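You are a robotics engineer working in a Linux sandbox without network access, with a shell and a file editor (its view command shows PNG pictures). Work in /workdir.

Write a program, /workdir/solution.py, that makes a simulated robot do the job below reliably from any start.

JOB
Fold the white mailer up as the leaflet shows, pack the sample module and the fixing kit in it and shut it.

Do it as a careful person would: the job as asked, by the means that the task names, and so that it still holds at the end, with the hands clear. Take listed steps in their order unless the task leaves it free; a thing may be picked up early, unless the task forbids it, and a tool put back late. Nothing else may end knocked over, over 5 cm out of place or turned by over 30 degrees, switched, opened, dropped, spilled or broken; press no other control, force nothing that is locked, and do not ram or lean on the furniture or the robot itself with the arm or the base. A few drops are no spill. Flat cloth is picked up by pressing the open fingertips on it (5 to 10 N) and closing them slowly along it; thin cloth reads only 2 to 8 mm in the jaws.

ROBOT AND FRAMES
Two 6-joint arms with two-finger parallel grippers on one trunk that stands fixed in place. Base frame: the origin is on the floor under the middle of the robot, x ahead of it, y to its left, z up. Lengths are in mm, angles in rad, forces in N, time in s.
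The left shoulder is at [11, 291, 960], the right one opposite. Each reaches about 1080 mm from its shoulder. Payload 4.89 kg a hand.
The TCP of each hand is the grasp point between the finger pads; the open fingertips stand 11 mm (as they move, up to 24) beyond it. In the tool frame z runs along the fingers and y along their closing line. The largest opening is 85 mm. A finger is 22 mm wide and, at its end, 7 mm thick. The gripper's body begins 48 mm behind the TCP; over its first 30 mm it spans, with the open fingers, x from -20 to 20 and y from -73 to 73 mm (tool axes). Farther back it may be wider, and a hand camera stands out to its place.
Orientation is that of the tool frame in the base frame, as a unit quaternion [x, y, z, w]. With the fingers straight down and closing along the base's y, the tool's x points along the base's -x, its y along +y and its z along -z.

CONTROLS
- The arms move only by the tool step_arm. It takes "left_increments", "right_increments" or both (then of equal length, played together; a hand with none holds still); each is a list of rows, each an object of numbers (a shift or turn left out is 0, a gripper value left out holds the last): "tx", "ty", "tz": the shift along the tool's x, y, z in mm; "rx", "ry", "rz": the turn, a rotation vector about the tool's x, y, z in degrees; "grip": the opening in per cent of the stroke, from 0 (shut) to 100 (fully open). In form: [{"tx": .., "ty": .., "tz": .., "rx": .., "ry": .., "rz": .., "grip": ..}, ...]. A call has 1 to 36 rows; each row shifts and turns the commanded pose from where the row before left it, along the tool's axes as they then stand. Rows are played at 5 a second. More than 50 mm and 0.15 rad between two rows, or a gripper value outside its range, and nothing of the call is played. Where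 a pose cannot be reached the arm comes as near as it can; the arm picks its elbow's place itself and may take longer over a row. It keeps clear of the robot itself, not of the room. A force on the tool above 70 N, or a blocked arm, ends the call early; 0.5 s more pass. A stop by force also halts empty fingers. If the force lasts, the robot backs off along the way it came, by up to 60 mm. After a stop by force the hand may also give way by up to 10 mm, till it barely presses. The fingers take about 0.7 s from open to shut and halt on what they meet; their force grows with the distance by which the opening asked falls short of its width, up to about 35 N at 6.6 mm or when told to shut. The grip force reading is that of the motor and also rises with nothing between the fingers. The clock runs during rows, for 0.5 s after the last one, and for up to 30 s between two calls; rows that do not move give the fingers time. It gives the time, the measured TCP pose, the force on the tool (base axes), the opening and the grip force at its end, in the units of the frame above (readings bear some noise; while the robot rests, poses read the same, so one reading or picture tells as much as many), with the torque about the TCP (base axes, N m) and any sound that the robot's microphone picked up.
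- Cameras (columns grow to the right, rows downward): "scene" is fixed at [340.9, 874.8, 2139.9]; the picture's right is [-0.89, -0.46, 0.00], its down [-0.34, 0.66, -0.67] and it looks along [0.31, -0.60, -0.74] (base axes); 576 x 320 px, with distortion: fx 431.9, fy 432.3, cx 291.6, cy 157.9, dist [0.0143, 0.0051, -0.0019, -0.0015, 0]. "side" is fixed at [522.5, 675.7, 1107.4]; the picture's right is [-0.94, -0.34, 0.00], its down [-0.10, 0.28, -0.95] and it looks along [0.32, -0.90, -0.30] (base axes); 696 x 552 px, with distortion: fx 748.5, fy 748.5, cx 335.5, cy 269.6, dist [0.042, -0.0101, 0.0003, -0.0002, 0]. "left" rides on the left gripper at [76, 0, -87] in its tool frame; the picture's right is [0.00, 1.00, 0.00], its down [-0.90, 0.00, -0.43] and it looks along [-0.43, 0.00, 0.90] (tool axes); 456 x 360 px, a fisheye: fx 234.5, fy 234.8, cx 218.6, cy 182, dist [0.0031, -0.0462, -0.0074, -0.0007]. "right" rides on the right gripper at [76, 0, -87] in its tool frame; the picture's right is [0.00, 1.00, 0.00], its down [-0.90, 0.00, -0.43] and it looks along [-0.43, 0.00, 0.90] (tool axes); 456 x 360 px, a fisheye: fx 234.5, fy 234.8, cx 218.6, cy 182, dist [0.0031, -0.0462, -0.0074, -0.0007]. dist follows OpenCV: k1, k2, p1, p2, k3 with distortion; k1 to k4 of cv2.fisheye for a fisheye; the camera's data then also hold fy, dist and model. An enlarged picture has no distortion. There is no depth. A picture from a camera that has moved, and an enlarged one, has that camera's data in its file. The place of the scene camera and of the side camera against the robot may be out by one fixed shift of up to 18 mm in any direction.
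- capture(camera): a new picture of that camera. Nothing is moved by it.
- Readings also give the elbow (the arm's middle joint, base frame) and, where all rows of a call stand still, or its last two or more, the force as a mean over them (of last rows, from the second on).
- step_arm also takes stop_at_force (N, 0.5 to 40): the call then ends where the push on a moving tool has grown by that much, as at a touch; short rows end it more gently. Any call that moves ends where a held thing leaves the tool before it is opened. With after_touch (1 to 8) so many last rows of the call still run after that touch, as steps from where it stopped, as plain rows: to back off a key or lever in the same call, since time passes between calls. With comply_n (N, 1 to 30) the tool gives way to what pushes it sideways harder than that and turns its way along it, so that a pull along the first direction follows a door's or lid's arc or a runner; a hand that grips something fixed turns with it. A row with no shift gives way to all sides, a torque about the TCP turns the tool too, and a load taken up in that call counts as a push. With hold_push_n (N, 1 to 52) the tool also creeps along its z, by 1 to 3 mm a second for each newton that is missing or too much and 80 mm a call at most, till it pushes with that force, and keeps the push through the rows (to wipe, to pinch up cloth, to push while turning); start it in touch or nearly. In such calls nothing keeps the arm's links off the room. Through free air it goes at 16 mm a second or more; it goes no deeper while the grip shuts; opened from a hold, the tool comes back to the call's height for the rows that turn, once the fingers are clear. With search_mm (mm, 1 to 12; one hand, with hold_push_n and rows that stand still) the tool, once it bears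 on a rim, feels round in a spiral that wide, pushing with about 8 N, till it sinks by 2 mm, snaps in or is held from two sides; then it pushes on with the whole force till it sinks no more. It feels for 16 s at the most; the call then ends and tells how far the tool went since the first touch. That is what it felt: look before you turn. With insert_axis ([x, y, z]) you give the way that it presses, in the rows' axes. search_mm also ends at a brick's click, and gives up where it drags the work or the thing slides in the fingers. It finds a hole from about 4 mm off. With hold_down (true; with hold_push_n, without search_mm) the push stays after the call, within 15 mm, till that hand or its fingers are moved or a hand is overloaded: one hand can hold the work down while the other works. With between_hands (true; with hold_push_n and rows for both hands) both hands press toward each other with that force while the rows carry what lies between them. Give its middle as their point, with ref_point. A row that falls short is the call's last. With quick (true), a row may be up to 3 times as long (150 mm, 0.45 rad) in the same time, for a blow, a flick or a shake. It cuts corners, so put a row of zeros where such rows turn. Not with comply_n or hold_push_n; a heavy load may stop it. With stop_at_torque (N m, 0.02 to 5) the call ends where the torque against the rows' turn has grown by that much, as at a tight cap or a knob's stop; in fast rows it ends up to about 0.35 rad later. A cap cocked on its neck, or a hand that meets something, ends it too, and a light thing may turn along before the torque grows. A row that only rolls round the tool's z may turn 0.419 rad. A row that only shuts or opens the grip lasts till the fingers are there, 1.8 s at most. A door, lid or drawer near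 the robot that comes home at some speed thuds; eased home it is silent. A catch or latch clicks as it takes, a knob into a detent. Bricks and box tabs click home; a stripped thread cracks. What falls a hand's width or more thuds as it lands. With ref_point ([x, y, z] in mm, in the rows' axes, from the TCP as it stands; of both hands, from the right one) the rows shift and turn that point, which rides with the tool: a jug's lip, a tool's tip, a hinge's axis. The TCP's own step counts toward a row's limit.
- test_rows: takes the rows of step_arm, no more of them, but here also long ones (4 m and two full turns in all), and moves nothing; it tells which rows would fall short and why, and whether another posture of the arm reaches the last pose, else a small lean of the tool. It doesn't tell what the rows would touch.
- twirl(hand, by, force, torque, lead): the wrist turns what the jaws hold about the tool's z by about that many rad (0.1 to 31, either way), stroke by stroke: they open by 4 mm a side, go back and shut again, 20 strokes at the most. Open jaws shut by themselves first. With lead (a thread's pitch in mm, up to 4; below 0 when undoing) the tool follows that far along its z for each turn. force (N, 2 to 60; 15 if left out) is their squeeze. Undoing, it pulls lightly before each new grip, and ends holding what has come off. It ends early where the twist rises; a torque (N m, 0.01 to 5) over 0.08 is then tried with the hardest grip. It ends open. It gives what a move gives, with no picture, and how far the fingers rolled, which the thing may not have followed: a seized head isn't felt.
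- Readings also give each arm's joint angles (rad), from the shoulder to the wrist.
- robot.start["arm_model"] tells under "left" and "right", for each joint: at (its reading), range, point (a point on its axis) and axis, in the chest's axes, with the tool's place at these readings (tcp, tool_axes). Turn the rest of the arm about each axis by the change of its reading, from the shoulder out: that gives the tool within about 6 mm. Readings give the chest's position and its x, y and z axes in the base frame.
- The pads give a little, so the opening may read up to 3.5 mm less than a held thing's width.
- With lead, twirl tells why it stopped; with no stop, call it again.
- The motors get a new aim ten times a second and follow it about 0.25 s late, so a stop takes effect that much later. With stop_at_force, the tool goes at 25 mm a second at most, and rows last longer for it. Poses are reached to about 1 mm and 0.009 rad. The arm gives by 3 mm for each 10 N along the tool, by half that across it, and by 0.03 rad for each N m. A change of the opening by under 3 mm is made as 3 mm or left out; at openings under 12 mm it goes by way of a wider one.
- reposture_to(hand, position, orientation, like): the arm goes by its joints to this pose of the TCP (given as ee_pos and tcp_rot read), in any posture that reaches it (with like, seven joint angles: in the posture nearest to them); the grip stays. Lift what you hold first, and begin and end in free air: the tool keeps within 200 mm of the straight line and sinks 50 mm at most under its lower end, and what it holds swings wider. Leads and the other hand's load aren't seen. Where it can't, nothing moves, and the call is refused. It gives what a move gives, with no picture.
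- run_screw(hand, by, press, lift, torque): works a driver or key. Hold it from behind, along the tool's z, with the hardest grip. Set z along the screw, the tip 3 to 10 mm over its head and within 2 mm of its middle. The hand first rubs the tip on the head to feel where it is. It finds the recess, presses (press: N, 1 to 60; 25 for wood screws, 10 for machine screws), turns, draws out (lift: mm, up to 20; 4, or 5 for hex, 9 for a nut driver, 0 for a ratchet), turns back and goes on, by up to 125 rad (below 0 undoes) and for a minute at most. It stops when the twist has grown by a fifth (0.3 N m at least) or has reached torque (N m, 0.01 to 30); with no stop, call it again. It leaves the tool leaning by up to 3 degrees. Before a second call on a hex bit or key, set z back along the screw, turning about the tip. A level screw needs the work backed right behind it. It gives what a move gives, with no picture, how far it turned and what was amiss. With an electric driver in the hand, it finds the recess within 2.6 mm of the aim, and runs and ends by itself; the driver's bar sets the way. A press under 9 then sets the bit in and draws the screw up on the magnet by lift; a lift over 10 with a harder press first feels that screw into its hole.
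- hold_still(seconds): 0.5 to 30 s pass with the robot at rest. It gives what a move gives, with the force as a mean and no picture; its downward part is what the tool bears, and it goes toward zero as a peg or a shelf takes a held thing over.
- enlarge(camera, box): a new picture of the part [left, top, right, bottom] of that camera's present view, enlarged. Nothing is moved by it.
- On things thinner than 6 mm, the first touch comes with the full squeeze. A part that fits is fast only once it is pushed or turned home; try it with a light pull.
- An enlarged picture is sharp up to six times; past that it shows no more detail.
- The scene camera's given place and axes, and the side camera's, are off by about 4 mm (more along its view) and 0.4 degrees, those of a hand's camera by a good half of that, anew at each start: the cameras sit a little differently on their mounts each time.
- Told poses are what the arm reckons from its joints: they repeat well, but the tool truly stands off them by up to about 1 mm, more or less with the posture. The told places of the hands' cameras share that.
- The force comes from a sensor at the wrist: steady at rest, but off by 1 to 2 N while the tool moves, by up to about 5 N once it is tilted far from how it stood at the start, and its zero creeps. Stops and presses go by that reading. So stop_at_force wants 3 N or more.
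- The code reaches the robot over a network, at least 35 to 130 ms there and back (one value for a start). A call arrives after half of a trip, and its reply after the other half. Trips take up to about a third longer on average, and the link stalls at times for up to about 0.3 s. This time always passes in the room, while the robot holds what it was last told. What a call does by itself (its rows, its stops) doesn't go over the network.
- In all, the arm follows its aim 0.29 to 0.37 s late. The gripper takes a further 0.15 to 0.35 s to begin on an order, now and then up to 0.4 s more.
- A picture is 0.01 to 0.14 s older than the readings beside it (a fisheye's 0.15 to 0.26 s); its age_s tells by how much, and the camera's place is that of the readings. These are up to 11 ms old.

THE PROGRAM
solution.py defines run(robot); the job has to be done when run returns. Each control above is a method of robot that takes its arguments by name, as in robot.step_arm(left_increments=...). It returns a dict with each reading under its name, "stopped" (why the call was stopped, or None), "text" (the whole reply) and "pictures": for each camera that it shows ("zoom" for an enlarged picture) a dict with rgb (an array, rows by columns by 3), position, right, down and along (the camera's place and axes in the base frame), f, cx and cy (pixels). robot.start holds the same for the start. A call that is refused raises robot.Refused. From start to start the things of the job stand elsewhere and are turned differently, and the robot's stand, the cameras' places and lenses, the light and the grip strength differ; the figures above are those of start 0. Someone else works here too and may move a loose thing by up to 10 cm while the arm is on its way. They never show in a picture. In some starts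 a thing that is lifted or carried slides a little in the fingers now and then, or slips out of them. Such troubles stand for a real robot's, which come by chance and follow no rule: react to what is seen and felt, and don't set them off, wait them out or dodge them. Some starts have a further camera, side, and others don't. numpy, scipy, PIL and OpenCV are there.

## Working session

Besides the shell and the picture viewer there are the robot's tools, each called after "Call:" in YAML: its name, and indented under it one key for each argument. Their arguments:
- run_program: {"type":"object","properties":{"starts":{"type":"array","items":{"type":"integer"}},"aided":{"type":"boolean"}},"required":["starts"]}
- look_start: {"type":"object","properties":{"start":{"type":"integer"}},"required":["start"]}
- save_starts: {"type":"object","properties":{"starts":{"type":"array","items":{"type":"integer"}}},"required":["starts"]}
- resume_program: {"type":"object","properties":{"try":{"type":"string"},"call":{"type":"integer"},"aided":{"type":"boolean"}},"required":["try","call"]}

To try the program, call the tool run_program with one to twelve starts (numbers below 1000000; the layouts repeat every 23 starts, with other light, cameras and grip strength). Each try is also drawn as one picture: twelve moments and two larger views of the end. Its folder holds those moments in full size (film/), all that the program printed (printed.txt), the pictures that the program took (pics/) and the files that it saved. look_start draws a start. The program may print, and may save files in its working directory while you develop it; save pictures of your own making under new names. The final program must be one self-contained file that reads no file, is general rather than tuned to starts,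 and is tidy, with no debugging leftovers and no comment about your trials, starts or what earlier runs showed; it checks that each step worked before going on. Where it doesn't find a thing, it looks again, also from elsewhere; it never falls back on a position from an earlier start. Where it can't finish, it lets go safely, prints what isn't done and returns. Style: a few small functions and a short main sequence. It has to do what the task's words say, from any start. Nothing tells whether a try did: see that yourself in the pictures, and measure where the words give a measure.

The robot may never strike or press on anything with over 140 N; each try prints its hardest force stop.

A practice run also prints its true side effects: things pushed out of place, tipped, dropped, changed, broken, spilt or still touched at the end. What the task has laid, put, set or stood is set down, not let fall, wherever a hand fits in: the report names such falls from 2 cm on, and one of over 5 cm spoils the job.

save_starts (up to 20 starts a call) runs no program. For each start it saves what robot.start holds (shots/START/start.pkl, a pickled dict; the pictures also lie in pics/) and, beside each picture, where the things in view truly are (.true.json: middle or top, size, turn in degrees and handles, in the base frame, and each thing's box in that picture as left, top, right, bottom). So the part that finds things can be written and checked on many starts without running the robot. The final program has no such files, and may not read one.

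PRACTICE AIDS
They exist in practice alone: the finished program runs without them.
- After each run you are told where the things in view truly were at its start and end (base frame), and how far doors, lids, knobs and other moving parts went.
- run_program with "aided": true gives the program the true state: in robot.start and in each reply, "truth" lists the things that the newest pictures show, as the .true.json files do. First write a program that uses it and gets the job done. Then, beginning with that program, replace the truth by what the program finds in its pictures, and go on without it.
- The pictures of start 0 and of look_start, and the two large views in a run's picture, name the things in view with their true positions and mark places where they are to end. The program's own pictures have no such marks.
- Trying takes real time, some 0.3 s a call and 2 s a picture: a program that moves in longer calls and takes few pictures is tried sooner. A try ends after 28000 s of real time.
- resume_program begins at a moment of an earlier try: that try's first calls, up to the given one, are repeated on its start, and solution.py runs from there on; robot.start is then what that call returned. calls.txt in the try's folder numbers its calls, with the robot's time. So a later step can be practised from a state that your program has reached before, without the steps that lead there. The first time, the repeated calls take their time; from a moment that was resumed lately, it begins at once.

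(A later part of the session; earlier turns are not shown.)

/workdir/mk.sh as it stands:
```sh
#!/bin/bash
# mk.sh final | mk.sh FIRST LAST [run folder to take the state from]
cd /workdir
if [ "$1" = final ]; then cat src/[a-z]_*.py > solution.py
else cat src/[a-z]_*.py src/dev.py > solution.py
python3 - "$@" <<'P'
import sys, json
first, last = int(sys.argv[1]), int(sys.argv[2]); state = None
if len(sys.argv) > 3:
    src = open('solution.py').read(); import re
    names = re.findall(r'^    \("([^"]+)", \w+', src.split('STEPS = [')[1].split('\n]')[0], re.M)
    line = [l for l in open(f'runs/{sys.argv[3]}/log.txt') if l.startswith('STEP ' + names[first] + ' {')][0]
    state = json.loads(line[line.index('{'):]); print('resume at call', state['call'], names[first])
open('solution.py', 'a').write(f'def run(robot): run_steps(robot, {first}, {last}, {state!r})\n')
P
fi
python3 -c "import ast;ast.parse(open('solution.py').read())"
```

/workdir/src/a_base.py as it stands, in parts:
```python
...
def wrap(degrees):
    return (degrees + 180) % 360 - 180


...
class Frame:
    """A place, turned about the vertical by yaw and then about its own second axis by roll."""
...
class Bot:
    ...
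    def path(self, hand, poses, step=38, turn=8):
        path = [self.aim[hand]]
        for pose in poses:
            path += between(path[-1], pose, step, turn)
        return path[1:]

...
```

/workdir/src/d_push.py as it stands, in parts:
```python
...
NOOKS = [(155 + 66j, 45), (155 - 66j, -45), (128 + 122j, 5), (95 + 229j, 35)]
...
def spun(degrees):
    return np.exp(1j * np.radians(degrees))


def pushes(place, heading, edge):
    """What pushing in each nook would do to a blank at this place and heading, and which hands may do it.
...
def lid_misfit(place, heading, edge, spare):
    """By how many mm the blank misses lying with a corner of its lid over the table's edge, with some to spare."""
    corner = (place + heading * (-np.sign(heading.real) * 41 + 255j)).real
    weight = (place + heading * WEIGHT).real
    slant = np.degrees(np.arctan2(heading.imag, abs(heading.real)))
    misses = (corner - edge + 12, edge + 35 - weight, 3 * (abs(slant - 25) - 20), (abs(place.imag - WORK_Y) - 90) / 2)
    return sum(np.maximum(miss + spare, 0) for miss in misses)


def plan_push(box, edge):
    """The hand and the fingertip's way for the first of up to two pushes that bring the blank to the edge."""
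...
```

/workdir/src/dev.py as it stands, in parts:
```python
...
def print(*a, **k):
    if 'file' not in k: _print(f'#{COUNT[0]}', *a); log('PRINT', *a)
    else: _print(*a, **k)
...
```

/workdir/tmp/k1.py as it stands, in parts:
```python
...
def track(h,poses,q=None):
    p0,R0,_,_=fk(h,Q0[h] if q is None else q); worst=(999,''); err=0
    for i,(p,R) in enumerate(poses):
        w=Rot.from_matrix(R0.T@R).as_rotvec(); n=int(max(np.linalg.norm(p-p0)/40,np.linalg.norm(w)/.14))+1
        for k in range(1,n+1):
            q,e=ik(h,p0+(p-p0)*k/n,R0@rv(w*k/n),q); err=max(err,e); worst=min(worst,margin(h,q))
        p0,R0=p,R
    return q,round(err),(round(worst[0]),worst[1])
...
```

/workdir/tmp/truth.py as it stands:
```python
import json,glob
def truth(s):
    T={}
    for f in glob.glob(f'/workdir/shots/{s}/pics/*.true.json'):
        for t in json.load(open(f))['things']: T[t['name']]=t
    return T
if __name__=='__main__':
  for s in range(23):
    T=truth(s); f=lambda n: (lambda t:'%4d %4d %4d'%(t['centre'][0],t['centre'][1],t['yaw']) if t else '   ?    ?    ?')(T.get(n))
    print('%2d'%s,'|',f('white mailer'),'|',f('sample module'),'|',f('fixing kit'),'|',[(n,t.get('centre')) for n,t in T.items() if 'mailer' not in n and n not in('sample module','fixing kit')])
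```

```bash
cd /workdir; cat > tmp/p1.py <<'E'
import sys,types,glob,time; sys.path[:0]=['.','tmp']
import numpy as np
from truth import truth
G={}; exec(''.join(open(f).read() for f in sorted(glob.glob('src/[a-z]_*.py'))),G); g=types.SimpleNamespace(**G)
rng=np.random.default_rng(int(sys.argv[1])); N=[]; L=[]; t0=time.time(); fin=[]
for s in list(range(23))*int(sys.argv[2]):
    T=truth(s)['white mailer']; edge=642 if s in (3,6,19) else 593
    p=complex(*T['centre'][:2]); yaw=T['yaw']
    if rng.random()<.4: p+=rng.uniform(0,100)*np.exp(2j*np.pi*rng.random()); yaw+=rng.normal()*10; p=complex(max(p.real,edge+80),p.imag)
    p0=(round(p.real-edge),round(p.imag),round(yaw)); hist=[]; l=0
    for n in range(9):
        if g.lid_misfit(p,g.spun(yaw),edge,0)==0: break
        try: hand,track=g.plan_push(g.Frame((p.real,p.imag,740),yaw),edge)
        except g.Trouble: n=9; break
        P,h,fi,al=g.pushes(p,g.spun(yaw),edge); k=np.unravel_index(np.argmin(abs(fi-track[-1])+abs(fi[...,:1]-track[1])),fi.shape)
        d=g.wrap(np.angle(h[k],deg=True)-yaw)*(1+.1*rng.normal()); nook=g.NOOKS[k[0]][0]; yaw=g.wrap(yaw+d); p=track[-1]-g.spun(yaw)*nook+3*complex(*rng.normal(size=2))
        hist.append((round(p.real-edge),round(p.imag),round(yaw))); l+=len(track)
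    N.append(n); L.append(l); fin.append((p.real-edge,p.imag,abs(g.wrap(yaw-90))))
    if n>5: print(s,p0,hist)
print(np.bincount(N),np.mean(L),(time.time()-t0)/sum(N)); print(np.percentile(fin,[0,5,50,95,100],axis=0).round())
E
sed -i 's/(abs(place.imag - WORK_Y) - 90) \/ 2)/(abs(place.imag - WORK_Y + 50) - 130) \/ 2)/' src/d_push.py; python3 tmp/p1.py 0 8 & python3 tmp/p1.py 1 8; wait
```

```text
0 (180, -132, -105) [(167, -9, -133), (143, 42, -144), (79, -63, -114), (9, 11, -135), (89, -63, -178), (63, -53, 166)]
13 (258, -300, -10) [(259, -216, -46), (256, -183, -48), (262, -306, 21), (231, -309, 50), (168, -202, 18), (133, -183, 34)]
0 (180, -132, -105) [(159, -11, -132), (133, 40, -142), (59, -57, -120), (1, -3, -134), (81, -57, 173), (76, -59, 165)]
3 (169, -299, -44) [(180, -350, -14), (180, -383, -4), (180, -394, -1)]
19 (153, -124, -105) [(147, -113, -107), (137, -61, -120), (134, -49, -123), (86, 47, -146), (11, -39, -125), (91, -74, -157), (81, -88, 167)]
19 (153, -124, -105) [(149, -109, -106), (152, 46, -158), (166, 65, -164), (181, 103, -179), (195, 109, 180), (262, 67, 166), (337, 42, 146), (349, 34, 144)]
0 (180, -132, -105) [(161, -12, -132), (124, 42, -144), (70, -37, -119), (34, 9, -130), (40, -55, -168), (71, -123, 168)]
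9 (141, -257, -104) [(139, -142, -152), (23, -138, 174), (31, -163, 167), (31, -168, 164), (31, -158, 166), (38, -168, 164), (35, -162, 167), (38, -167, 164), (33, -161, 167)]
19 (153, -124, -105) [(150, -105, -106), (156, 44, -161), (202, 77, 177), (232, 74, 168), (244, 81, 166), (244, 77, 168), (260, 81, 167), (263, 75, 170), (270, 81, 167)]
10 (266, -266, -163) [(275, -248, -168), (285, -217, -179), (278, -231, -173), (280, -221, -180), (273, -231, -177), (270, -226, -180), (262, -236, -177), (266, -233, 180)]
19 (153, -124, -105) [(153, -106, -107), (131, 60, -149), (60, -35, -118), (8, -102, -108), (2, -89, -109), (41, -188, -166), (43, -194, -170), (57, -216, 174), (53, -222, 171)]
0 (180, -132, -105) [(163, -6, -130), (161, -22, -131), (176, 50, -168), (175, 71, -173), (146, 109, -179), (78, 3, 161)]
3 (204, -297, -35) [(193, -304, -32), (193, -313, -29), (103, -78, -15), (73, -71, -23), (63, -124, -13), (53, -131, -4), (77, -72, 18)]
10 (196, -267, -159) [(192, -244, -163), (45, -144, 168), (45, -152, 166), (45, -155, 163), (42, -150, 166), (46, -154, 163), (46, -147, 166), (44, -151, 163), (46, -142, 166)]
[  0  17 100  38  13   2   5   2   4   3] 35.95108695652174 0.06126683613946361
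[[  33. -394.   50.]
 [  51. -195.   57.]
 [  78. -134.   72.]
 [ 122.  -25.   80.]
 [ 349.   81.   91.]]
19 (183, -124, -105) [(180, -97, -108), (169, -85, -110), (145, 58, -154), (59, -89, -148), (54, -99, -173), (81, -143, 169), (71, -132, 165)]
15 (116, -121, -108) [(16, -216, -71), (22, -102, -35), (63, -77, -15), (80, -138, -15), (60, -94, 4), (64, -74, 13)]
19 (167, -132, -109) [(121, -56, -145), (113, 37, -167), (74, 21, 161), (79, 29, 164), (81, 25, 161), (80, 20, 157), (81, 27, 161), (77, 24, 158), (77, 27, 160)]
8 (141, -214, -124) [(138, -146, -152), (36, -138, 170), (40, -145, 167), (40, -153, 164), (37, -151, 166), (38, -168, 164), (37, -164, 167), (37, -174, 164), (37, -168, 167)]
19 (249, -151, -95) [(253, -133, -100), (183, -20, -166), (187, 29, 179), (179, 31, 177), (139, 26, 145), (117, 34, 140), (126, -30, 144)]
14 (110, -163, -90) [(43, -268, -60), (53, -154, -1), (59, -151, 2), (59, -143, 4), (60, -147, 1), (57, -139, 4), (63, -115, 16)]
19 (153, -156, -120) [(168, -19, -159), (192, 39, 176), (152, 32, 142), (145, 29, 145), (135, 33, 139), (140, -37, 143)]
5 (148, -140, -133) [(136, -84, -152), (36, -108, 172), (42, -119, 166), (46, -129, 164), (44, -124, 166), (48, -137, 164), (50, -128, 166)]
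0 (180, -132, -105) [(158, -8, -130), (157, -18, -130), (132, 28, -141), (79, -49, -118), (38, 25, -139), (104, -34, -168), (81, -42, 160)]
19 (167, -142, -94) [(76, -69, -130), (69, 50, -168), (80, 30, 180), (67, 24, 165), (66, 40, 167), (62, 51, 168), (63, 46, 165), (66, 61, 167), (59, 71, 168)]
19 (153, -124, -105) [(147, -114, -107), (142, -61, -121), (137, -53, -123), (128, -42, -124), (82, 41, -145), (24, -40, -121), (15, -7, -127), (88, -46, -164), (50, -64, 172)]
22 (315, -414, 40) [(303, -398, 35), (224, -271, -12), (228, -257, -19), (229, -250, -22), (140, -79, -9), (96, -78, 23)]
[  0  14 105  39  10   4   3   5   4] 35.71195652173913 0.06340589542938357
[[  37. -231.   49.]
 [  52. -203.   57.]
 [  81. -133.   71.]
 [ 128.  -28.   80.]
 [ 159.   71.   82.]]
```

```bash
cd /workdir; sed -i 's/edge + 35 - weight, 3 \* (abs(slant - 25) - 20), (abs(place.imag - WORK_Y + 50) - 130) \/ 2)/edge + 15 - weight, 3 * (abs(slant - 25) - 20), (abs(place.imag - WORK_Y) - 150) \/ 3)/' src/d_push.py; grep -n "misses =" src/d_push.py; python3 tmp/p1.py 0 8 & python3 tmp/p1.py 1 8; wait; ./mk.sh 0 99
```

```text
46:    misses = (corner - edge + 12, edge + 15 - weight, 3 * (abs(slant - 25) - 20), (abs(place.imag - WORK_Y) - 150) / 3)
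0 (180, -132, -105) [(167, -9, -133), (143, 42, -144), (79, -63, -114), (9, 11, -135), (89, -63, -178), (59, -42, 167)]
0 (180, -132, -105) [(176, -7, -137), (195, 63, -166), (201, 91, -178), (212, 94, 180), (256, 84, 170), (270, 81, 168), (277, 71, 165), (276, 73, 163), (339, 31, 145)]
1 (153, -117, -99) [(94, -56, -133), (113, -86, -147), (-8, -135, -178), (2, -160, 165), (-3, -148, 167), (-1, -135, 168), (1, -141, 166), (3, -133, 167), (6, -144, 164)]
15 (101, -191, -94) [(56, -63, -124), (68, -155, -172), (62, -226, 170), (56, -211, 171), (65, -222, 164), (63, -197, 167)]
19 (153, -124, -105) [(150, -111, -106), (148, 51, -161), (147, 75, -165)]
4 (158, -179, -104) [(99, -86, -140), (2, -143, -175), (16, -191, 166), (17, -180, 167), (18, -185, 165), (15, -155, 167), (8, -140, 168), (9, -150, 165), (7, -139, 167)]
19 (153, -124, -105) [(151, -109, -106), (148, 54, -157), (79, -62, -149), (93, -75, -154), (86, 11, -170), (64, -26, 166)]
22 (302, -370, 22) [(301, -367, 19), (293, -359, 16), (288, -351, 13), (281, -344, 11), (258, -213, -47), (262, -346, 16), (256, -344, 25), (205, -280, -14), (106, -131, -1)]
0 (180, -132, -105) [(167, -12, -132), (139, 35, -143), (87, -56, -116), (22, 15, -134), (87, -24, -174), (66, -57, 166)]
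19 (153, -124, -105) [(148, -107, -106), (149, 39, -160), (195, 104, 178), (256, 81, 168), (265, 82, 165), (262, 77, 168), (277, 80, 166), (292, 75, 166), (365, 37, 149)]
19 (153, -124, -105) [(149, -103, -106), (117, 60, -145), (77, -4, -132), (24, -36, -119), (15, -42, -117), (36, -141, -162), (56, -206, 169)]
[ 0 14 90 53 13  3  4  1  5  1] 36.20652173913044 0.06025685691833496
[[   6. -206.   52.]
 [  49. -179.   58.]
 [  75. -117.   73.]
 [ 126.   10.   81.]
 [ 365.   75.  105.]]
10 (273, -235, -152) [(275, -115, -151), (295, -21, 166), (278, 40, 165), (239, 42, 150), (210, 14, 162), (152, 37, 141)]
19 (153, -124, -105) [(144, -110, -106), (113, 54, -144), (84, -12, -133), (73, -186, -145), (74, 30, -168), (86, 10, -177), (66, -20, 164)]
0 (180, -132, -105) [(163, -9, -132), (139, 39, -143), (75, -52, -118), (8, 22, -135), (91, -43, -180), (67, -73, 164)]
0 (250, -116, -99) [(160, 12, -157), (124, -39, -154), (1, -46, 180), (11, -79, 165), (16, -69, 166), (22, -73, 163), (23, -69, 166), (24, -74, 163), (29, -69, 166)]
19 (92, -179, -106) [(17, -114, -115), (36, -239, -160), (30, -227, -158), (48, -83, -157), (46, -90, -169), (64, -127, 170)]
9 (141, -257, -104) [(101, -106, -140), (96, -81, -144), (11, -128, -176), (23, -160, 166), (17, -150, 167), (19, -155, 165), (17, -138, 166), (16, -129, 167), (13, -134, 164)]
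10 (268, -286, -150) [(264, -134, -148), (272, -45, 173), (244, 7, 154), (204, 39, 145), (172, 3, 161), (120, 33, 150)]
19 (153, -124, -105) [(142, -104, -106), (107, 49, -141), (56, -36, -128), (80, -129, -150), (94, 47, -169), (87, 35, 160)]
0 (180, -132, -105) [(161, -12, -132), (134, 33, -142), (75, -51, -121), (16, 28, -139), (87, -40, 179), (78, -67, 164)]
19 (173, -56, -115) [(139, 44, -156), (73, -74, -149), (57, -85, 178), (56, -76, 179), (53, -68, 177), (45, -53, 179), (42, -43, -179), (43, -49, 178), (42, -40, -180)]
13 (277, -312, -9) [(270, -234, -50), (270, -382, 11), (241, -299, -25), (243, -322, -28), (137, -67, -11), (101, -84, 23)]
[ 0 14 98 45 10  6  7  1  3] 36.79891304347826 0.06235388067902112
[[  13. -204.   51.]
 [  46. -175.   58.]
 [  71. -111.   73.]
 [ 125.   13.   81.]
 [ 156.   49.   90.]]
```

Call:
run_program:
  starts: [0,3,4,13,15,22]
  aided: true

```text
start 0: the program ran to its end; ended at 625 s after 360 calls; force stops 0; side effects: sp box front is still touched; picture: runs/038_start0/film.png
truly, at the start (base frame, mm): white mailer middle [773.0, -132.0, 741.0], turned -105.0 degrees; sample module middle [839.0, 191.0, 752.0], turned 164.0 degrees; white mailer inside top [777.0, -133.0, 743.0], turned -105.0 degrees; fixing kit middle [821.0, -525.0, 749.0], turned -15.0 degrees; white mailer left front ear middle [723.0, 6.0, 741.0], turned to -0.0 degrees (shut 90.0, open 0.0); white mailer right front ear middle [660.0, -223.0, 741.0], turned to -0.0 degrees (shut 90.0, open 0.0); white mailer right inner wall middle [719.0, -326.0, 741.0], turned to 0.0 degrees (shut 90.0, open 0.0); white mailer right wall top middle [729.0, -292.0, 741.0], turned to 0.0 degrees (shut 90.0, open 0.0); white mailer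 right outer wall middle [738.0, -258.0, 741.0], turned to -0.0 degrees (shut 90.0, open 0.0); white mailer front wall middle [690.0, -108.0, 741.0], turned to 0.0 degrees (shut 90.0, open 0.0); white mailer left outer wall middle [808.0, -5.0, 741.0], turned to -0.0 degrees (shut 90.0, open 0.0); white mailer left wall top middle [818.0, 29.0, 741.0], turned to 0.0 degrees (shut 90.0, open 0.0); white mailer left inner wall middle [827.0, 63.0, 741.0], turned to 0.0 degrees (shut 90.0, open 0.0); white mailer right back ear middle [824.0, -269.0, 741.0], turned to 0.0 degrees (shut 90.0, open 0.0); white mailer left back ear middle [887.0, -40.0, 741.0], turned to 0.0 degrees (shut 90.0, open 0.0)
truly, at the end (base frame, mm): white mailer middle [707.0, -61.0, 742.0], turned -90.0 degrees; sample module middle [811.0, 270.0, 752.0], turned -180.0 degrees; white mailer inside top [711.0, -61.0, 743.0], turned -90.0 degrees; fixing kit middle [784.0, -600.0, 749.0], turned 0.0 degrees; white mailer front wall middle [653.0, -61.0, 774.0], turned to 89.7 degrees (shut 90.0, open 0.0); white mailer left front ear middle [677.0, 35.0, 773.0], turned to 88.5 degrees (shut 90.0, open 0.0); white mailer left outer wall middle [707.0, 63.0, 762.0], turned to 38.9 degrees (shut 90.0, open 0.0); white mailer left back ear middle [740.0, 37.0, 775.0], turned to 82.8 degrees (shut 90.0, open 0.0); white mailer left wall top middle [707.0, 91.0, 785.0], turned to 1.1 degrees (shut 90.0, open 0.0); white mailer back wall middle [765.0, -61.0, 774.0], turned to 84.7 degrees (shut 90.0, open 0.0); white mailer left inner wall middle [707.0, 117.0, 808.0], turned to 1.1 degrees (shut 90.0, open 0.0); white mailer lid middle [768.0, -61.0, 859.0], turned to 4.9 degrees (shut 90.0,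 open 0.0); white mailer right front ear middle [678.0, -158.0, 773.0], turned to 84.0 degrees (shut 90.0, open 0.0); white mailer left lid wing middle [768.0, 50.0, 859.0], turned to 0.1 degrees (shut 90.0, open 0.0); white mailer right back ear middle [741.0, -158.0, 775.0], turned to 85.2 degrees (shut 90.0, open 0.0); white mailer right outer wall middle [708.0, -186.0, 760.0], turned to 34.4 degrees (shut 90.0, open 0.0)
truly, parts that move: white mailer left front ear turns from 90 (shut) to 0 (open) degrees: -0 at the start, -26.5 to 172 on the way, 88.5 at the end; white mailer right front ear turns from 90 (shut) to 0 (open) degrees: -0 at the start, -26.5 to 162.9 on the way, 84 at the end; white mailer right inner wall turns from 90 (shut) to 0 (open) degrees: 0 at the start, 0 to 122.7 on the way, 66.2 at the end; white mailer right wall top turns from 90 (shut) to 0 (open) degrees: 0 at the start, 0 to 72.7 on the way, 35.6 at the end; white mailer right outer wall turns from 90 (shut) to 0 (open) degrees: -0 at the start, -2.1 to 90.4 on the way, 34.4 at the end; white mailer front wall turns from 90 (shut) to 0 (open) degrees: 0 at the start, 0 to 146.1 on the way, 89.7 at the end; white mailer left outer wall turns from 90 (shut) to 0 (open) degrees: -0 at the start, -0 to 89.9 on the way, 38.9 at the end; white mailer left wall top turns from 90 (shut) to 0 (open) degrees: 0 at the start, 0 to 6.6 on the way, 1.1 at the end
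#166 Trouble with raising the back wall: the blank could not be slid to the table's edge
#311 Trouble with locking the right wall: the side wall's tabs did not click home
#334 Trouble with locking the right wall: the side wall's tabs did not click home
#357 Trouble with locking the right wall: the side wall's tabs did not click home
#360 GAVE UP at locking the right wall

start 3: the program ran to its end; ended at 498 s after 272 calls; force stops 0; side effects: sp box front is still touched; picture: runs/038_start3/film.png
truly, at the start (base frame, mm): white mailer middle [811.0, -299.0, 741.0], turned -44.0 degrees; sample module middle [891.0, 26.0, 752.0], turned -71.0 degrees; white mailer inside top [814.0, -297.0, 743.0], turned -44.0 degrees; fixing kit middle [809.0, -572.0, 749.0], turned 79.0 degrees; white mailer left inner wall middle [665.0, -160.0, 741.0], turned to -0.0 degrees (shut 90.0, open 0.0); white mailer left wall top middle [690.0, -184.0, 741.0], turned to -0.0 degrees (shut 90.0, open 0.0); white mailer left front ear middle [667.0, -279.0, 741.0], turned to -0.0 degrees (shut 90.0, open 0.0); white mailer front wall middle [752.0, -362.0, 741.0], turned to 0.0 degrees (shut 90.0, open 0.0); white mailer left outer wall middle [716.0, -209.0, 741.0], turned to -0.0 degrees (shut 90.0, open 0.0); white mailer left back ear middle [784.0, -156.0, 741.0], turned to 0.0 degrees (shut 90.0, open 0.0)
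truly, at the end (base frame, mm): white mailer middle [758.0, -58.0, 743.0], turned -90.0 degrees; sample module middle [861.0, 269.0, 752.0], turned 1.0 degrees; white mailer inside top [762.0, -58.0, 744.0], turned -90.0 degrees; fixing kit middle [832.0, -600.0, 749.0], turned 0.0 degrees; white mailer right front ear middle [728.0, -154.0, 774.0], turned to 89.5 degrees (shut 90.0, open 0.0); white mailer front wall middle [704.0, -58.0, 776.0], turned to 89.1 degrees (shut 90.0, open 0.0); white mailer right inner wall middle [759.0, -150.0, 775.0], turned to 87.2 degrees (shut 90.0, open 0.0); white mailer right outer wall middle [759.0, -157.0, 775.0], turned to 89.6 degrees (shut 90.0, open 0.0); white mailer right wall top middle [759.0, -154.0, 807.0], turned to 92.2 degrees (shut 90.0, open 0.0); white mailer right back ear middle [790.0, -154.0, 774.0], turned to 89.5 degrees (shut 90.0, open 0.0); white mailer back wall middle [814.0, -58.0, 774.0], turned to 86.8 degrees (shut 90.0, open 0.0); white mailer tuck flap middle [825.0, -59.0, 940.0], turned to -0.8 degrees (shut 90.0, open 0.0); white mailer left lid wing middle [796.0, 31.0, 860.0], turned to 84.3 degrees (shut 90.0, open 0.0); white mailer lid middle [820.0, -59.0, 859.0], turned to 0.8 degrees (shut 90.0, open 0.0); white mailer left front ear middle [728.0, 38.0, 775.0], turned to 86.2 degrees (shut 90.0, open 0.0); white mailer right lid wing middle [819.0, -170.0, 859.0], turned to 1.1 degrees (shut 90.0, open 0.0)
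truly, parts that move: white mailer left inner wall turns from 90 (shut) to 0 (open) degrees: -0 at the start, -0 to 64.2 on the way, 57.8 at the end; white mailer left wall top turns from 90 (shut) to 0 (open) degrees: -0 at the start, -0.1 to 98.8 on the way, 58.3 at the end; white mailer left front ear turns from 90 (shut) to 0 (open) degrees: -0 at the start, -16.9 to 168.8 on the way, 86.2 at the end; white mailer front wall turns from 90 (shut) to 0 (open) degrees: 0 at the start, 0 to 142.6 on the way, 89.1 at the end; white mailer left outer wall turns from 90 (shut) to 0 (open) degrees: -0 at the start, -2.1 to 91.1 on the way, 54.2 at the end; white mailer left back ear turns from 90 (shut) to 0 (open) degrees: 0 at the start, -34.3 to 167.8 on the way, 83.2 at the end; white mailer back wall turns from 90 (shut) to 0 (open) degrees: -0 at the start, -0 to 149.9 on the way, 86.8 at the end; white mailer left lid wing turns from 90 (shut) to 0 (open) degrees: 0 at the start, 0 to 138.9 on the way, 84.3 at the end
#251 Trouble with locking the left wall: the side wall's tabs did not click home
#261 Trouble with locking the left wall: the left hand did not get to where it was sent
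#263 Drawing the left hand back: the left hand did not get to where it was sent
#270 Trouble with locking the left wall: the left hand did not get to where it was sent
#272 Drawing the left hand back: the left hand did not get to where it was sent
#272 GAVE UP at locking the left wall

start 4: the program ran to its end; ended at 520 s after 307 calls; force stops 0; side effects: sp module was dropped, not set down; sample module was let fall 9 cm into its place; picture: runs/038_start4/film.png
truly, at the start (base frame, mm): white mailer middle [751.0, -179.0, 741.0], turned -104.0 degrees; sample module middle [943.0, 43.0, 752.0], turned 130.0 degrees; white mailer inside top [755.0, -180.0, 743.0], turned -104.0 degrees; fixing kit middle [866.0, -547.0, 749.0], turned -166.0 degrees; white mailer left front ear middle [697.0, -43.0, 741.0], turned to -0.0 degrees (shut 90.0, open 0.0); white mailer left inner wall middle [800.0, 17.0, 741.0], turned to 0.0 degrees (shut 90.0, open 0.0); white mailer left wall top middle [792.0, -17.0, 741.0], turned to 0.0 degrees (shut 90.0, open 0.0); white mailer left outer wall middle [783.0, -52.0, 741.0], turned to -0.0 degrees (shut 90.0, open 0.0); white mailer right inner wall middle [701.0, -375.0, 741.0], turned to 0.0 degrees (shut 90.0, open 0.0); white mailer right front ear middle [639.0, -273.0, 741.0], turned to -0.0 degrees (shut 90.0, open 0.0); white mailer right wall top middle [710.0, -341.0, 741.0], turned to 0.0 degrees (shut 90.0, open 0.0); white mailer front wall middle [667.0, -158.0, 741.0], turned to 0.0 degrees (shut 90.0, open 0.0); white mailer right outer wall middle [719.0, -306.0, 741.0], turned to -0.0 degrees (shut 90.0, open 0.0); white mailer left back ear middle [862.0, -84.0, 741.0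], turned to 0.0 degrees (shut 90.0, open 0.0); white mailer right back ear middle [804.0, -315.0, 741.0], turned to 0.0 degrees (shut 90.0, open 0.0); white mailer back wall middle [835.0, -200.0, 741.0], turned to -0.0 degrees (shut 90.0, open 0.0)
truly, at the end (base frame, mm): white mailer middle [635.0, -229.0, 741.0], turned -70.0 degrees; sample module middle [708.0, -59.0, 752.0], turned 89.0 degrees; white mailer inside top [639.0, -228.0, 743.0], turned -70.0 degrees; fixing kit middle [782.0, -599.0, 749.0], turned -180.0 degrees; white mailer right wall top middle [667.0, -319.0, 806.0], turned to 93.4 degrees (shut 90.0, open 0.0); white mailer right lid wing middle [739.0, -310.0, 856.0], turned to 1.2 degrees (shut 90.0, open 0.0); white mailer tuck flap middle [727.0, -196.0, 933.0], turned to -0.1 degrees (shut 90.0, open 0.0); white mailer right front ear middle [639.0, -329.0, 773.0], turned to 89.5 degrees (shut 90.0, open 0.0); white mailer front wall middle [584.0, -248.0, 774.0], turned to 89.9 degrees (shut 90.0, open 0.0); white mailer right outer wall middle [669.0, -322.0, 774.0], turned to 89.6 degrees (shut 90.0, open 0.0); white mailer right inner wall middle [666.0, -315.0, 774.0], turned to 86.0 degrees (shut 90.0, open 0.0); white mailer lid middle [702.0, -205.0, 856.0], turned to -19.5 degrees (shut 90.0, open 0.0); white mailer right back ear middle [696.0, -309.0, 773.0], turned to 89.5 degrees (shut 90.0, open 0.0); white mailer left wall top middle [603.0, -140.0, 806.0], turned to 92.7 degrees (shut 90.0, open 0.0); white mailer back wall middle [686.0, -211.0, 774.0], turned to 90.2 degrees (shut 90.0, open 0.0); white mailer left front ear middle [575.0, -150.0, 773.0], turned to 89.5 degrees (shut 90.0, open 0.0)
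truly, parts that move: white mailer left front ear turns from 90 (shut) to 0 (open) degrees: -0 at the start, -20.9 to 171 on the way, 89.5 at the end; white mailer left inner wall turns from 90 (shut) to 0 (open) degrees: 0 at the start, 0 to 105.1 on the way, 86.7 at the end; white mailer left wall top turns from 90 (shut) to 0 (open) degrees: 0 at the start, 0 to 99.4 on the way, 92.7 at the end; white mailer left outer wall turns from 90 (shut) to 0 (open) degrees: -0 at the start, -0 to 90.4 on the way, 89.6 at the end; white mailer right inner wall turns from 90 (shut) to 0 (open) degrees: 0 at the start, 0 to 103.8 on the way, 86 at the end; white mailer right front ear turns from 90 (shut) to 0 (open) degrees: -0 at the start, -20.9 to 168.3 on the way, 89.5 at the end; white mailer right wall top turns from 90 (shut) to 0 (open) degrees: 0 at the start, 0 to 99.1 on the way, 93.4 at the end; white mailer front wall turns from 90 (shut) to 0 (open) degrees: 0 at the start, 0 to 144.1 on the way, 89.9 at the end
#273 Trouble with packing the sample module: the box has moved
#290 Trouble with packing the sample module: the box was not found
#305 Trouble with packing the sample module: the box was not found
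#307 GAVE UP at packing the sample module

start 13: the program ran to its end; ended at 264 s after 161 calls; force stops 0; side effects: none; picture: runs/038_start13/film.png
truly, at the start (base frame, mm): white mailer middle [779.0, -307.0, 741.0], turned -9.0 degrees; sample module middle [716.0, 166.0, 752.0], turned 96.0 degrees; white mailer inside top [780.0, -303.0, 743.0], turned -9.0 degrees; fixing kit middle [717.0, -532.0, 749.0], turned -8.0 degrees; white mailer left lid wing middle [697.0, -120.0, 741.0], turned to 0.0 degrees (shut 90.0, open 0.0); white mailer left front ear middle [649.0, -372.0, 741.0], turned to -0.0 degrees (shut 90.0, open 0.0); white mailer tuck flap middle [819.0, -57.0, 741.0], turned to -0.0 degrees (shut 90.0, open 0.0); white mailer left back ear middle [675.0, -204.0, 741.0], turned to 0.0 degrees (shut 90.0, open 0.0); white mailer lid middle [806.0, -137.0, 741.0], turned to -0.0 degrees (shut 90.0, open 0.0); white mailer front wall middle [766.0, -392.0, 741.0], turned to 0.0 degrees (shut 90.0, open 0.0); white mailer left wall top middle [615.0, -281.0, 741.0], turned to -0.0 degrees (shut 90.0, open 0.0); white mailer left inner wall middle [580.0, -275.0, 741.0], turned to -0.0 degrees (shut 90.0, open 0.0); white mailer left outer wall middle [650.0, -286.0, 741.0], turned to -0.0 degrees (shut 90.0, open 0.0); white mailer back wall middle [793.0, -221.0, 741.0], turned to -0.0 degrees (shut 90.0, open 0.0); white mailer right front ear middle [883.0, -409.0, 741.0], turned to -0.0 degrees (shut 90.0, open 0.0); white mailer right lid wing middle [916.0, -155.0, 741.0], turned to 0.0 degrees (shut 90.0, open 0.0)
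truly, at the end (base frame, mm): white mailer middle [707.0, -62.0, 741.0], turned -90.0 degrees; sample module middle [812.0, 270.0, 752.0], turned 180.0 degrees; white mailer inside top [711.0, -62.0, 743.0], turned -90.0 degrees; fixing kit middle [781.0, -599.0, 749.0], turned 0.0 degrees; white mailer left front ear middle [641.0, 57.0, 770.0], turned to -8.8 degrees (shut 90.0, open 0.0); white mailer right front ear middle [641.0, -180.0, 770.0], turned to -8.8 degrees (shut 90.0, open 0.0); white mailer left inner wall middle [707.0, 140.0, 742.0], turned to -0.0 degrees (shut 90.0, open 0.0); white mailer right inner wall middle [707.0, -264.0, 742.0], turned to -0.0 degrees (shut 90.0, open 0.0); white mailer left lid wing middle [773.0, 49.0, 858.0], turned to 0.0 degrees (shut 90.0, open 0.0); white mailer right lid wing middle [773.0, -173.0, 858.0], turned to -0.8 degrees (shut 90.0, open 0.0); white mailer left wall top middle [707.0, 105.0, 742.0], turned to -0.0 degrees (shut 90.0, open 0.0); white mailer right wall top middle [707.0, -229.0, 742.0], turned to 0.0 degrees (shut 90.0, open 0.0); white mailer left outer wall middle [707.0, 69.0, 742.0], turned to 0.0 degrees (shut 90.0, open 0.0); white mailer right outer wall middle [707.0, -193.0, 742.0], turned to 0.1 degrees (shut 90.0, open 0.0); white mailer tuck flap middle [771.0, -62.0, 939.0], turned to -1.3 degrees (shut 90.0, open 0.0); white mailer left back ear middle [771.0, 57.0, 771.0], turned to -10.2 degrees (shut 90.0, open 0.0)
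truly, parts that move: white mailer left lid wing turns from 90 (shut) to 0 (open) degrees: 0 at the start, 0 to 0 on the way, 0 at the end; white mailer left front ear turns from 90 (shut) to 0 (open) degrees: -0 at the start, -22.3 to 0.2 on the way, -8.8 at the end; white mailer tuck flap turns from 90 (shut) to 0 (open) degrees: -0 at the start, -5.2 to -0 on the way, -1.3 at the end; white mailer left back ear turns from 90 (shut) to 0 (open) degrees: 0 at the start, -25.6 to 0 on the way, -10.2 at the end; white mailer lid turns from 90 (shut) to 0 (open) degrees: -0 at the start, -0 to 18.2 on the way, 13.4 at the end; white mailer front wall turns from 90 (shut) to 0 (open) degrees: 0 at the start, 0 to 144.6 on the way, 74 at the end; white mailer left wall top turns from 90 (shut) to 0 (open) degrees: -0 at the start, -0 to -0 on the way, -0 at the end; white mailer left inner wall turns from 90 (shut) to 0 (open) degrees: -0 at the start, -0 to -0 on the way, -0 at the end
#131 Trouble with setting the box square: the box has moved
#144 Trouble with setting the box square: the box has moved
#157 Trouble with setting the box square: the box has moved
#161 GAVE UP at setting the box square

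start 15: the program ran to its end; ended at 563 s after 333 calls; force stops 0; side effects: sp module was dropped, not set down; sample module was let fall 9 cm into its place; picture: runs/038_start15/film.png
truly, at the start (base frame, mm): white mailer middle [694.0, -191.0, 741.0], turned -94.0 degrees; sample module middle [867.0, 90.0, 752.0], turned -136.0 degrees; white mailer inside top [698.0, -192.0, 743.0], turned -94.0 degrees; fixing kit middle [787.0, -461.0, 749.0], turned 34.0 degrees; white mailer right inner wall middle [681.0, -393.0, 741.0], turned to 0.0 degrees (shut 90.0, open 0.0); white mailer right front ear middle [602.0, -304.0, 741.0], turned to -0.0 degrees (shut 90.0, open 0.0); white mailer left inner wall middle [708.0, 10.0, 741.0], turned to 0.0 degrees (shut 90.0, open 0.0); white mailer right wall top middle [683.0, -358.0, 741.0], turned to 0.0 degrees (shut 90.0, open 0.0); white mailer left front ear middle [617.0, -67.0, 741.0], turned to -0.0 degrees (shut 90.0, open 0.0); white mailer left wall top middle [706.0, -25.0, 741.0], turned to 0.0 degrees (shut 90.0, open 0.0); white mailer right outer wall middle [686.0, -322.0, 741.0], turned to -0.0 degrees (shut 90.0, open 0.0); white mailer left outer wall middle [703.0, -61.0, 741.0], turned to -0.0 degrees (shut 90.0, open 0.0); white mailer right back ear middle [771.0, -316.0, 741.0], turned to 0.0 degrees (shut 90.0, open 0.0); white mailer left back ear middle [787.0, -79.0, 741.0], turned to 0.0 degrees (shut 90.0, open 0.0); white mailer front wall middle [608.0, -186.0, 741.0], turned to -0.0 degrees (shut 90.0, open 0.0); white mailer left lid wing middle [873.0, -92.0, 741.0], turned to 0.0 degrees (shut 90.0, open 0.0)
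truly, at the end (base frame, mm): white mailer middle [638.0, -231.0, 741.0], turned -71.0 degrees; sample module middle [710.0, -65.0, 752.0], turned 90.0 degrees; white mailer inside top [642.0, -229.0, 743.0], turned -71.0 degrees; fixing kit middle [784.0, -599.0, 749.0], turned 0.0 degrees; white mailer right wall top middle [669.0, -321.0, 806.0], turned to 93.0 degrees (shut 90.0, open 0.0); white mailer right lid wing middle [739.0, -313.0, 857.0], turned to 1.1 degrees (shut 90.0, open 0.0); white mailer tuck flap middle [726.0, -200.0, 934.0], turned to -0.4 degrees (shut 90.0, open 0.0); white mailer right front ear middle [641.0, -330.0, 773.0], turned to 89.5 degrees (shut 90.0, open 0.0); white mailer front wall middle [587.0, -249.0, 774.0], turned to 89.9 degrees (shut 90.0, open 0.0); white mailer right outer wall middle [670.0, -324.0, 774.0], turned to 89.6 degrees (shut 90.0, open 0.0); white mailer right inner wall middle [668.0, -317.0, 774.0], turned to 86.3 degrees (shut 90.0, open 0.0); white mailer lid middle [703.0, -208.0, 857.0], turned to -18.0 degrees (shut 90.0, open 0.0); white mailer right back ear middle [697.0, -311.0, 772.0], turned to 89.5 degrees (shut 90.0, open 0.0); white mailer left wall top middle [606.0, -141.0, 807.0], turned to 89.9 degrees (shut 90.0, open 0.0); white mailer back wall middle [688.0, -213.0, 774.0], turned to 90.5 degrees (shut 90.0, open 0.0); white mailer left front ear middle [578.0, -151.0, 773.0], turned to 89.5 degrees (shut 90.0, open 0.0)
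truly, parts that move: white mailer right inner wall turns from 90 (shut) to 0 (open) degrees: 0 at the start, 0 to 109.8 on the way, 86.3 at the end; white mailer right front ear turns from 90 (shut) to 0 (open) degrees: -0 at the start, -22.8 to 171.4 on the way, 89.5 at the end; white mailer left inner wall turns from 90 (shut) to 0 (open) degrees: 0 at the start, 0 to 109.5 on the way, 89.5 at the end; white mailer right wall top turns from 90 (shut) to 0 (open) degrees: 0 at the start, 0 to 98.7 on the way, 93 at the end; white mailer left front ear turns from 90 (shut) to 0 (open) degrees: -0 at the start, -22.8 to 168.2 on the way, 89.5 at the end; white mailer left wall top turns from 90 (shut) to 0 (open) degrees: 0 at the start, 0 to 99.5 on the way, 89.9 at the end; white mailer right outer wall turns from 90 (shut) to 0 (open) degrees: -0 at the start, -2.2 to 90.6 on the way, 89.6 at the end; white mailer left outer wall turns from 90 (shut) to 0 (open) degrees: -0 at the start, -0 to 90.4 on the way, 89.6 at the end
#233 Trouble with locking the right wall: the side wall's tabs did not click home
#299 Trouble with packing the sample module: the box has moved
#316 Trouble with packing the sample module: the box was not found
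#331 Trouble with packing the sample module: the box was not found
#333 GAVE UP at packing the sample module

start 22: the program ran to its end; ended at 584 s after 345 calls; force stops 1, the hardest at 70 N; side effects: sp box front is still touched; picture: runs/038_start22/film.png
truly, at the start (base frame, mm): white mailer middle [852.0, -341.0, 741.0], turned 39.0 degrees; sample module middle [889.0, 206.0, 752.0], turned -161.0 degrees; white mailer inside top [850.0, -338.0, 743.0], turned 39.0 degrees; fixing kit middle [705.0, -621.0, 749.0], turned -3.0 degrees; white mailer left inner wall middle [696.0, -469.0, 741.0], turned to 0.0 degrees (shut 90.0, open 0.0); white mailer left wall top middle [723.0, -447.0, 741.0], turned to 0.0 degrees (shut 90.0, open 0.0); white mailer left back ear middle [706.0, -351.0, 741.0], turned to 0.0 degrees (shut 90.0, open 0.0); white mailer left lid wing middle [658.0, -279.0, 741.0], turned to 0.0 degrees (shut 90.0, open 0.0); white mailer tuck flap middle [692.0, -146.0, 741.0], turned to -0.0 degrees (shut 90.0, open 0.0); white mailer left outer wall middle [751.0, -424.0, 741.0], turned to -0.0 degrees (shut 90.0, open 0.0); white mailer lid middle [744.0, -208.0, 741.0], turned to -0.0 degrees (shut 90.0, open 0.0); white mailer left front ear middle [814.0, -482.0, 741.0], turned to -0.0 degrees (shut 90.0, open 0.0); white mailer right lid wing middle [829.0, -138.0, 741.0], turned to 0.0 degrees (shut 90.0, open 0.0); white mailer back wall middle [797.0, -274.0, 741.0], turned to -0.0 degrees (shut 90.0, open 0.0)
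truly, at the end (base frame, mm): white mailer middle [709.0, -61.0, 743.0], turned -91.0 degrees; sample module middle [812.0, 270.0, 752.0], turned -180.0 degrees; white mailer inside top [713.0, -61.0, 744.0], turned -91.0 degrees; fixing kit middle [705.0, -621.0, 749.0], turned -3.0 degrees; white mailer front wall middle [655.0, -60.0, 776.0], turned to 89.2 degrees (shut 90.0, open 0.0); white mailer right front ear middle [678.0, -156.0, 775.0], turned to 89.5 degrees (shut 90.0, open 0.0); white mailer right inner wall middle [708.0, -153.0, 776.0], turned to 89.7 degrees (shut 90.0, open 0.0); white mailer right outer wall middle [708.0, -160.0, 775.0], turned to 89.6 degrees (shut 90.0, open 0.0); white mailer right wall top middle [709.0, -157.0, 808.0], turned to 89.6 degrees (shut 90.0, open 0.0); white mailer right back ear middle [739.0, -157.0, 774.0], turned to 89.5 degrees (shut 90.0, open 0.0); white mailer back wall middle [764.0, -62.0, 774.0], turned to 89.1 degrees (shut 90.0, open 0.0); white mailer lid middle [751.0, -62.0, 857.0], turned to 18.2 degrees (shut 90.0, open 0.0); white mailer right lid wing middle [748.0, -173.0, 857.0], turned to 1.0 degrees (shut 90.0, open 0.0); white mailer left front ear middle [681.0, 34.0, 775.0], turned to 89.5 degrees (shut 90.0, open 0.0); white mailer left inner wall middle [711.0, 30.0, 776.0], turned to 96.2 degrees (shut 90.0, open 0.0); white mailer left wall top middle [712.0, 34.0, 808.0], turned to 83.1 degrees (shut 90.0, open 0.0)
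truly, parts that move: white mailer left inner wall turns from 90 (shut) to 0 (open) degrees: 0 at the start, 0 to 109.5 on the way, 96.2 at the end; white mailer left wall top turns from 90 (shut) to 0 (open) degrees: 0 at the start, -0.1 to 99.4 on the way, 83.1 at the end; white mailer left back ear turns from 90 (shut) to 0 (open) degrees: 0 at the start, -27.8 to 167.1 on the way, 89.5 at the end; white mailer left lid wing turns from 90 (shut) to 0 (open) degrees: 0 at the start, 0 to 164 on the way, 99 at the end; white mailer tuck flap turns from 90 (shut) to 0 (open) degrees: -0 at the start, -20.8 to 0.8 on the way, -20.8 at the end; white mailer left outer wall turns from 90 (shut) to 0 (open) degrees: -0 at the start, -0.1 to 90.9 on the way, 89.6 at the end; white mailer lid turns from 90 (shut) to 0 (open) degrees: -0 at the start, -0 to 18.2 on the way, 18.2 at the end; white mailer left front ear turns from 90 (shut) to 0 (open) degrees: -0 at the start, -17.9 to 170 on the way, 89.5 at the end
#100 Trouble with raising the back wall: stopped in row 4 (right hand): the force on the tool passed its limit at 70 N (the readings are from after the stop); the commanded pose is now the measured one
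#205 Trouble with setting the box square: the box has moved
#308 Trouble with locking the left wall: the inner wall has not stayed down
#325 Trouble with locking the left wall: the inner wall has not stayed down
#342 Trouble with locking the left wall: the inner wall has not stayed down
#345 GAVE UP at locking the left wall
```

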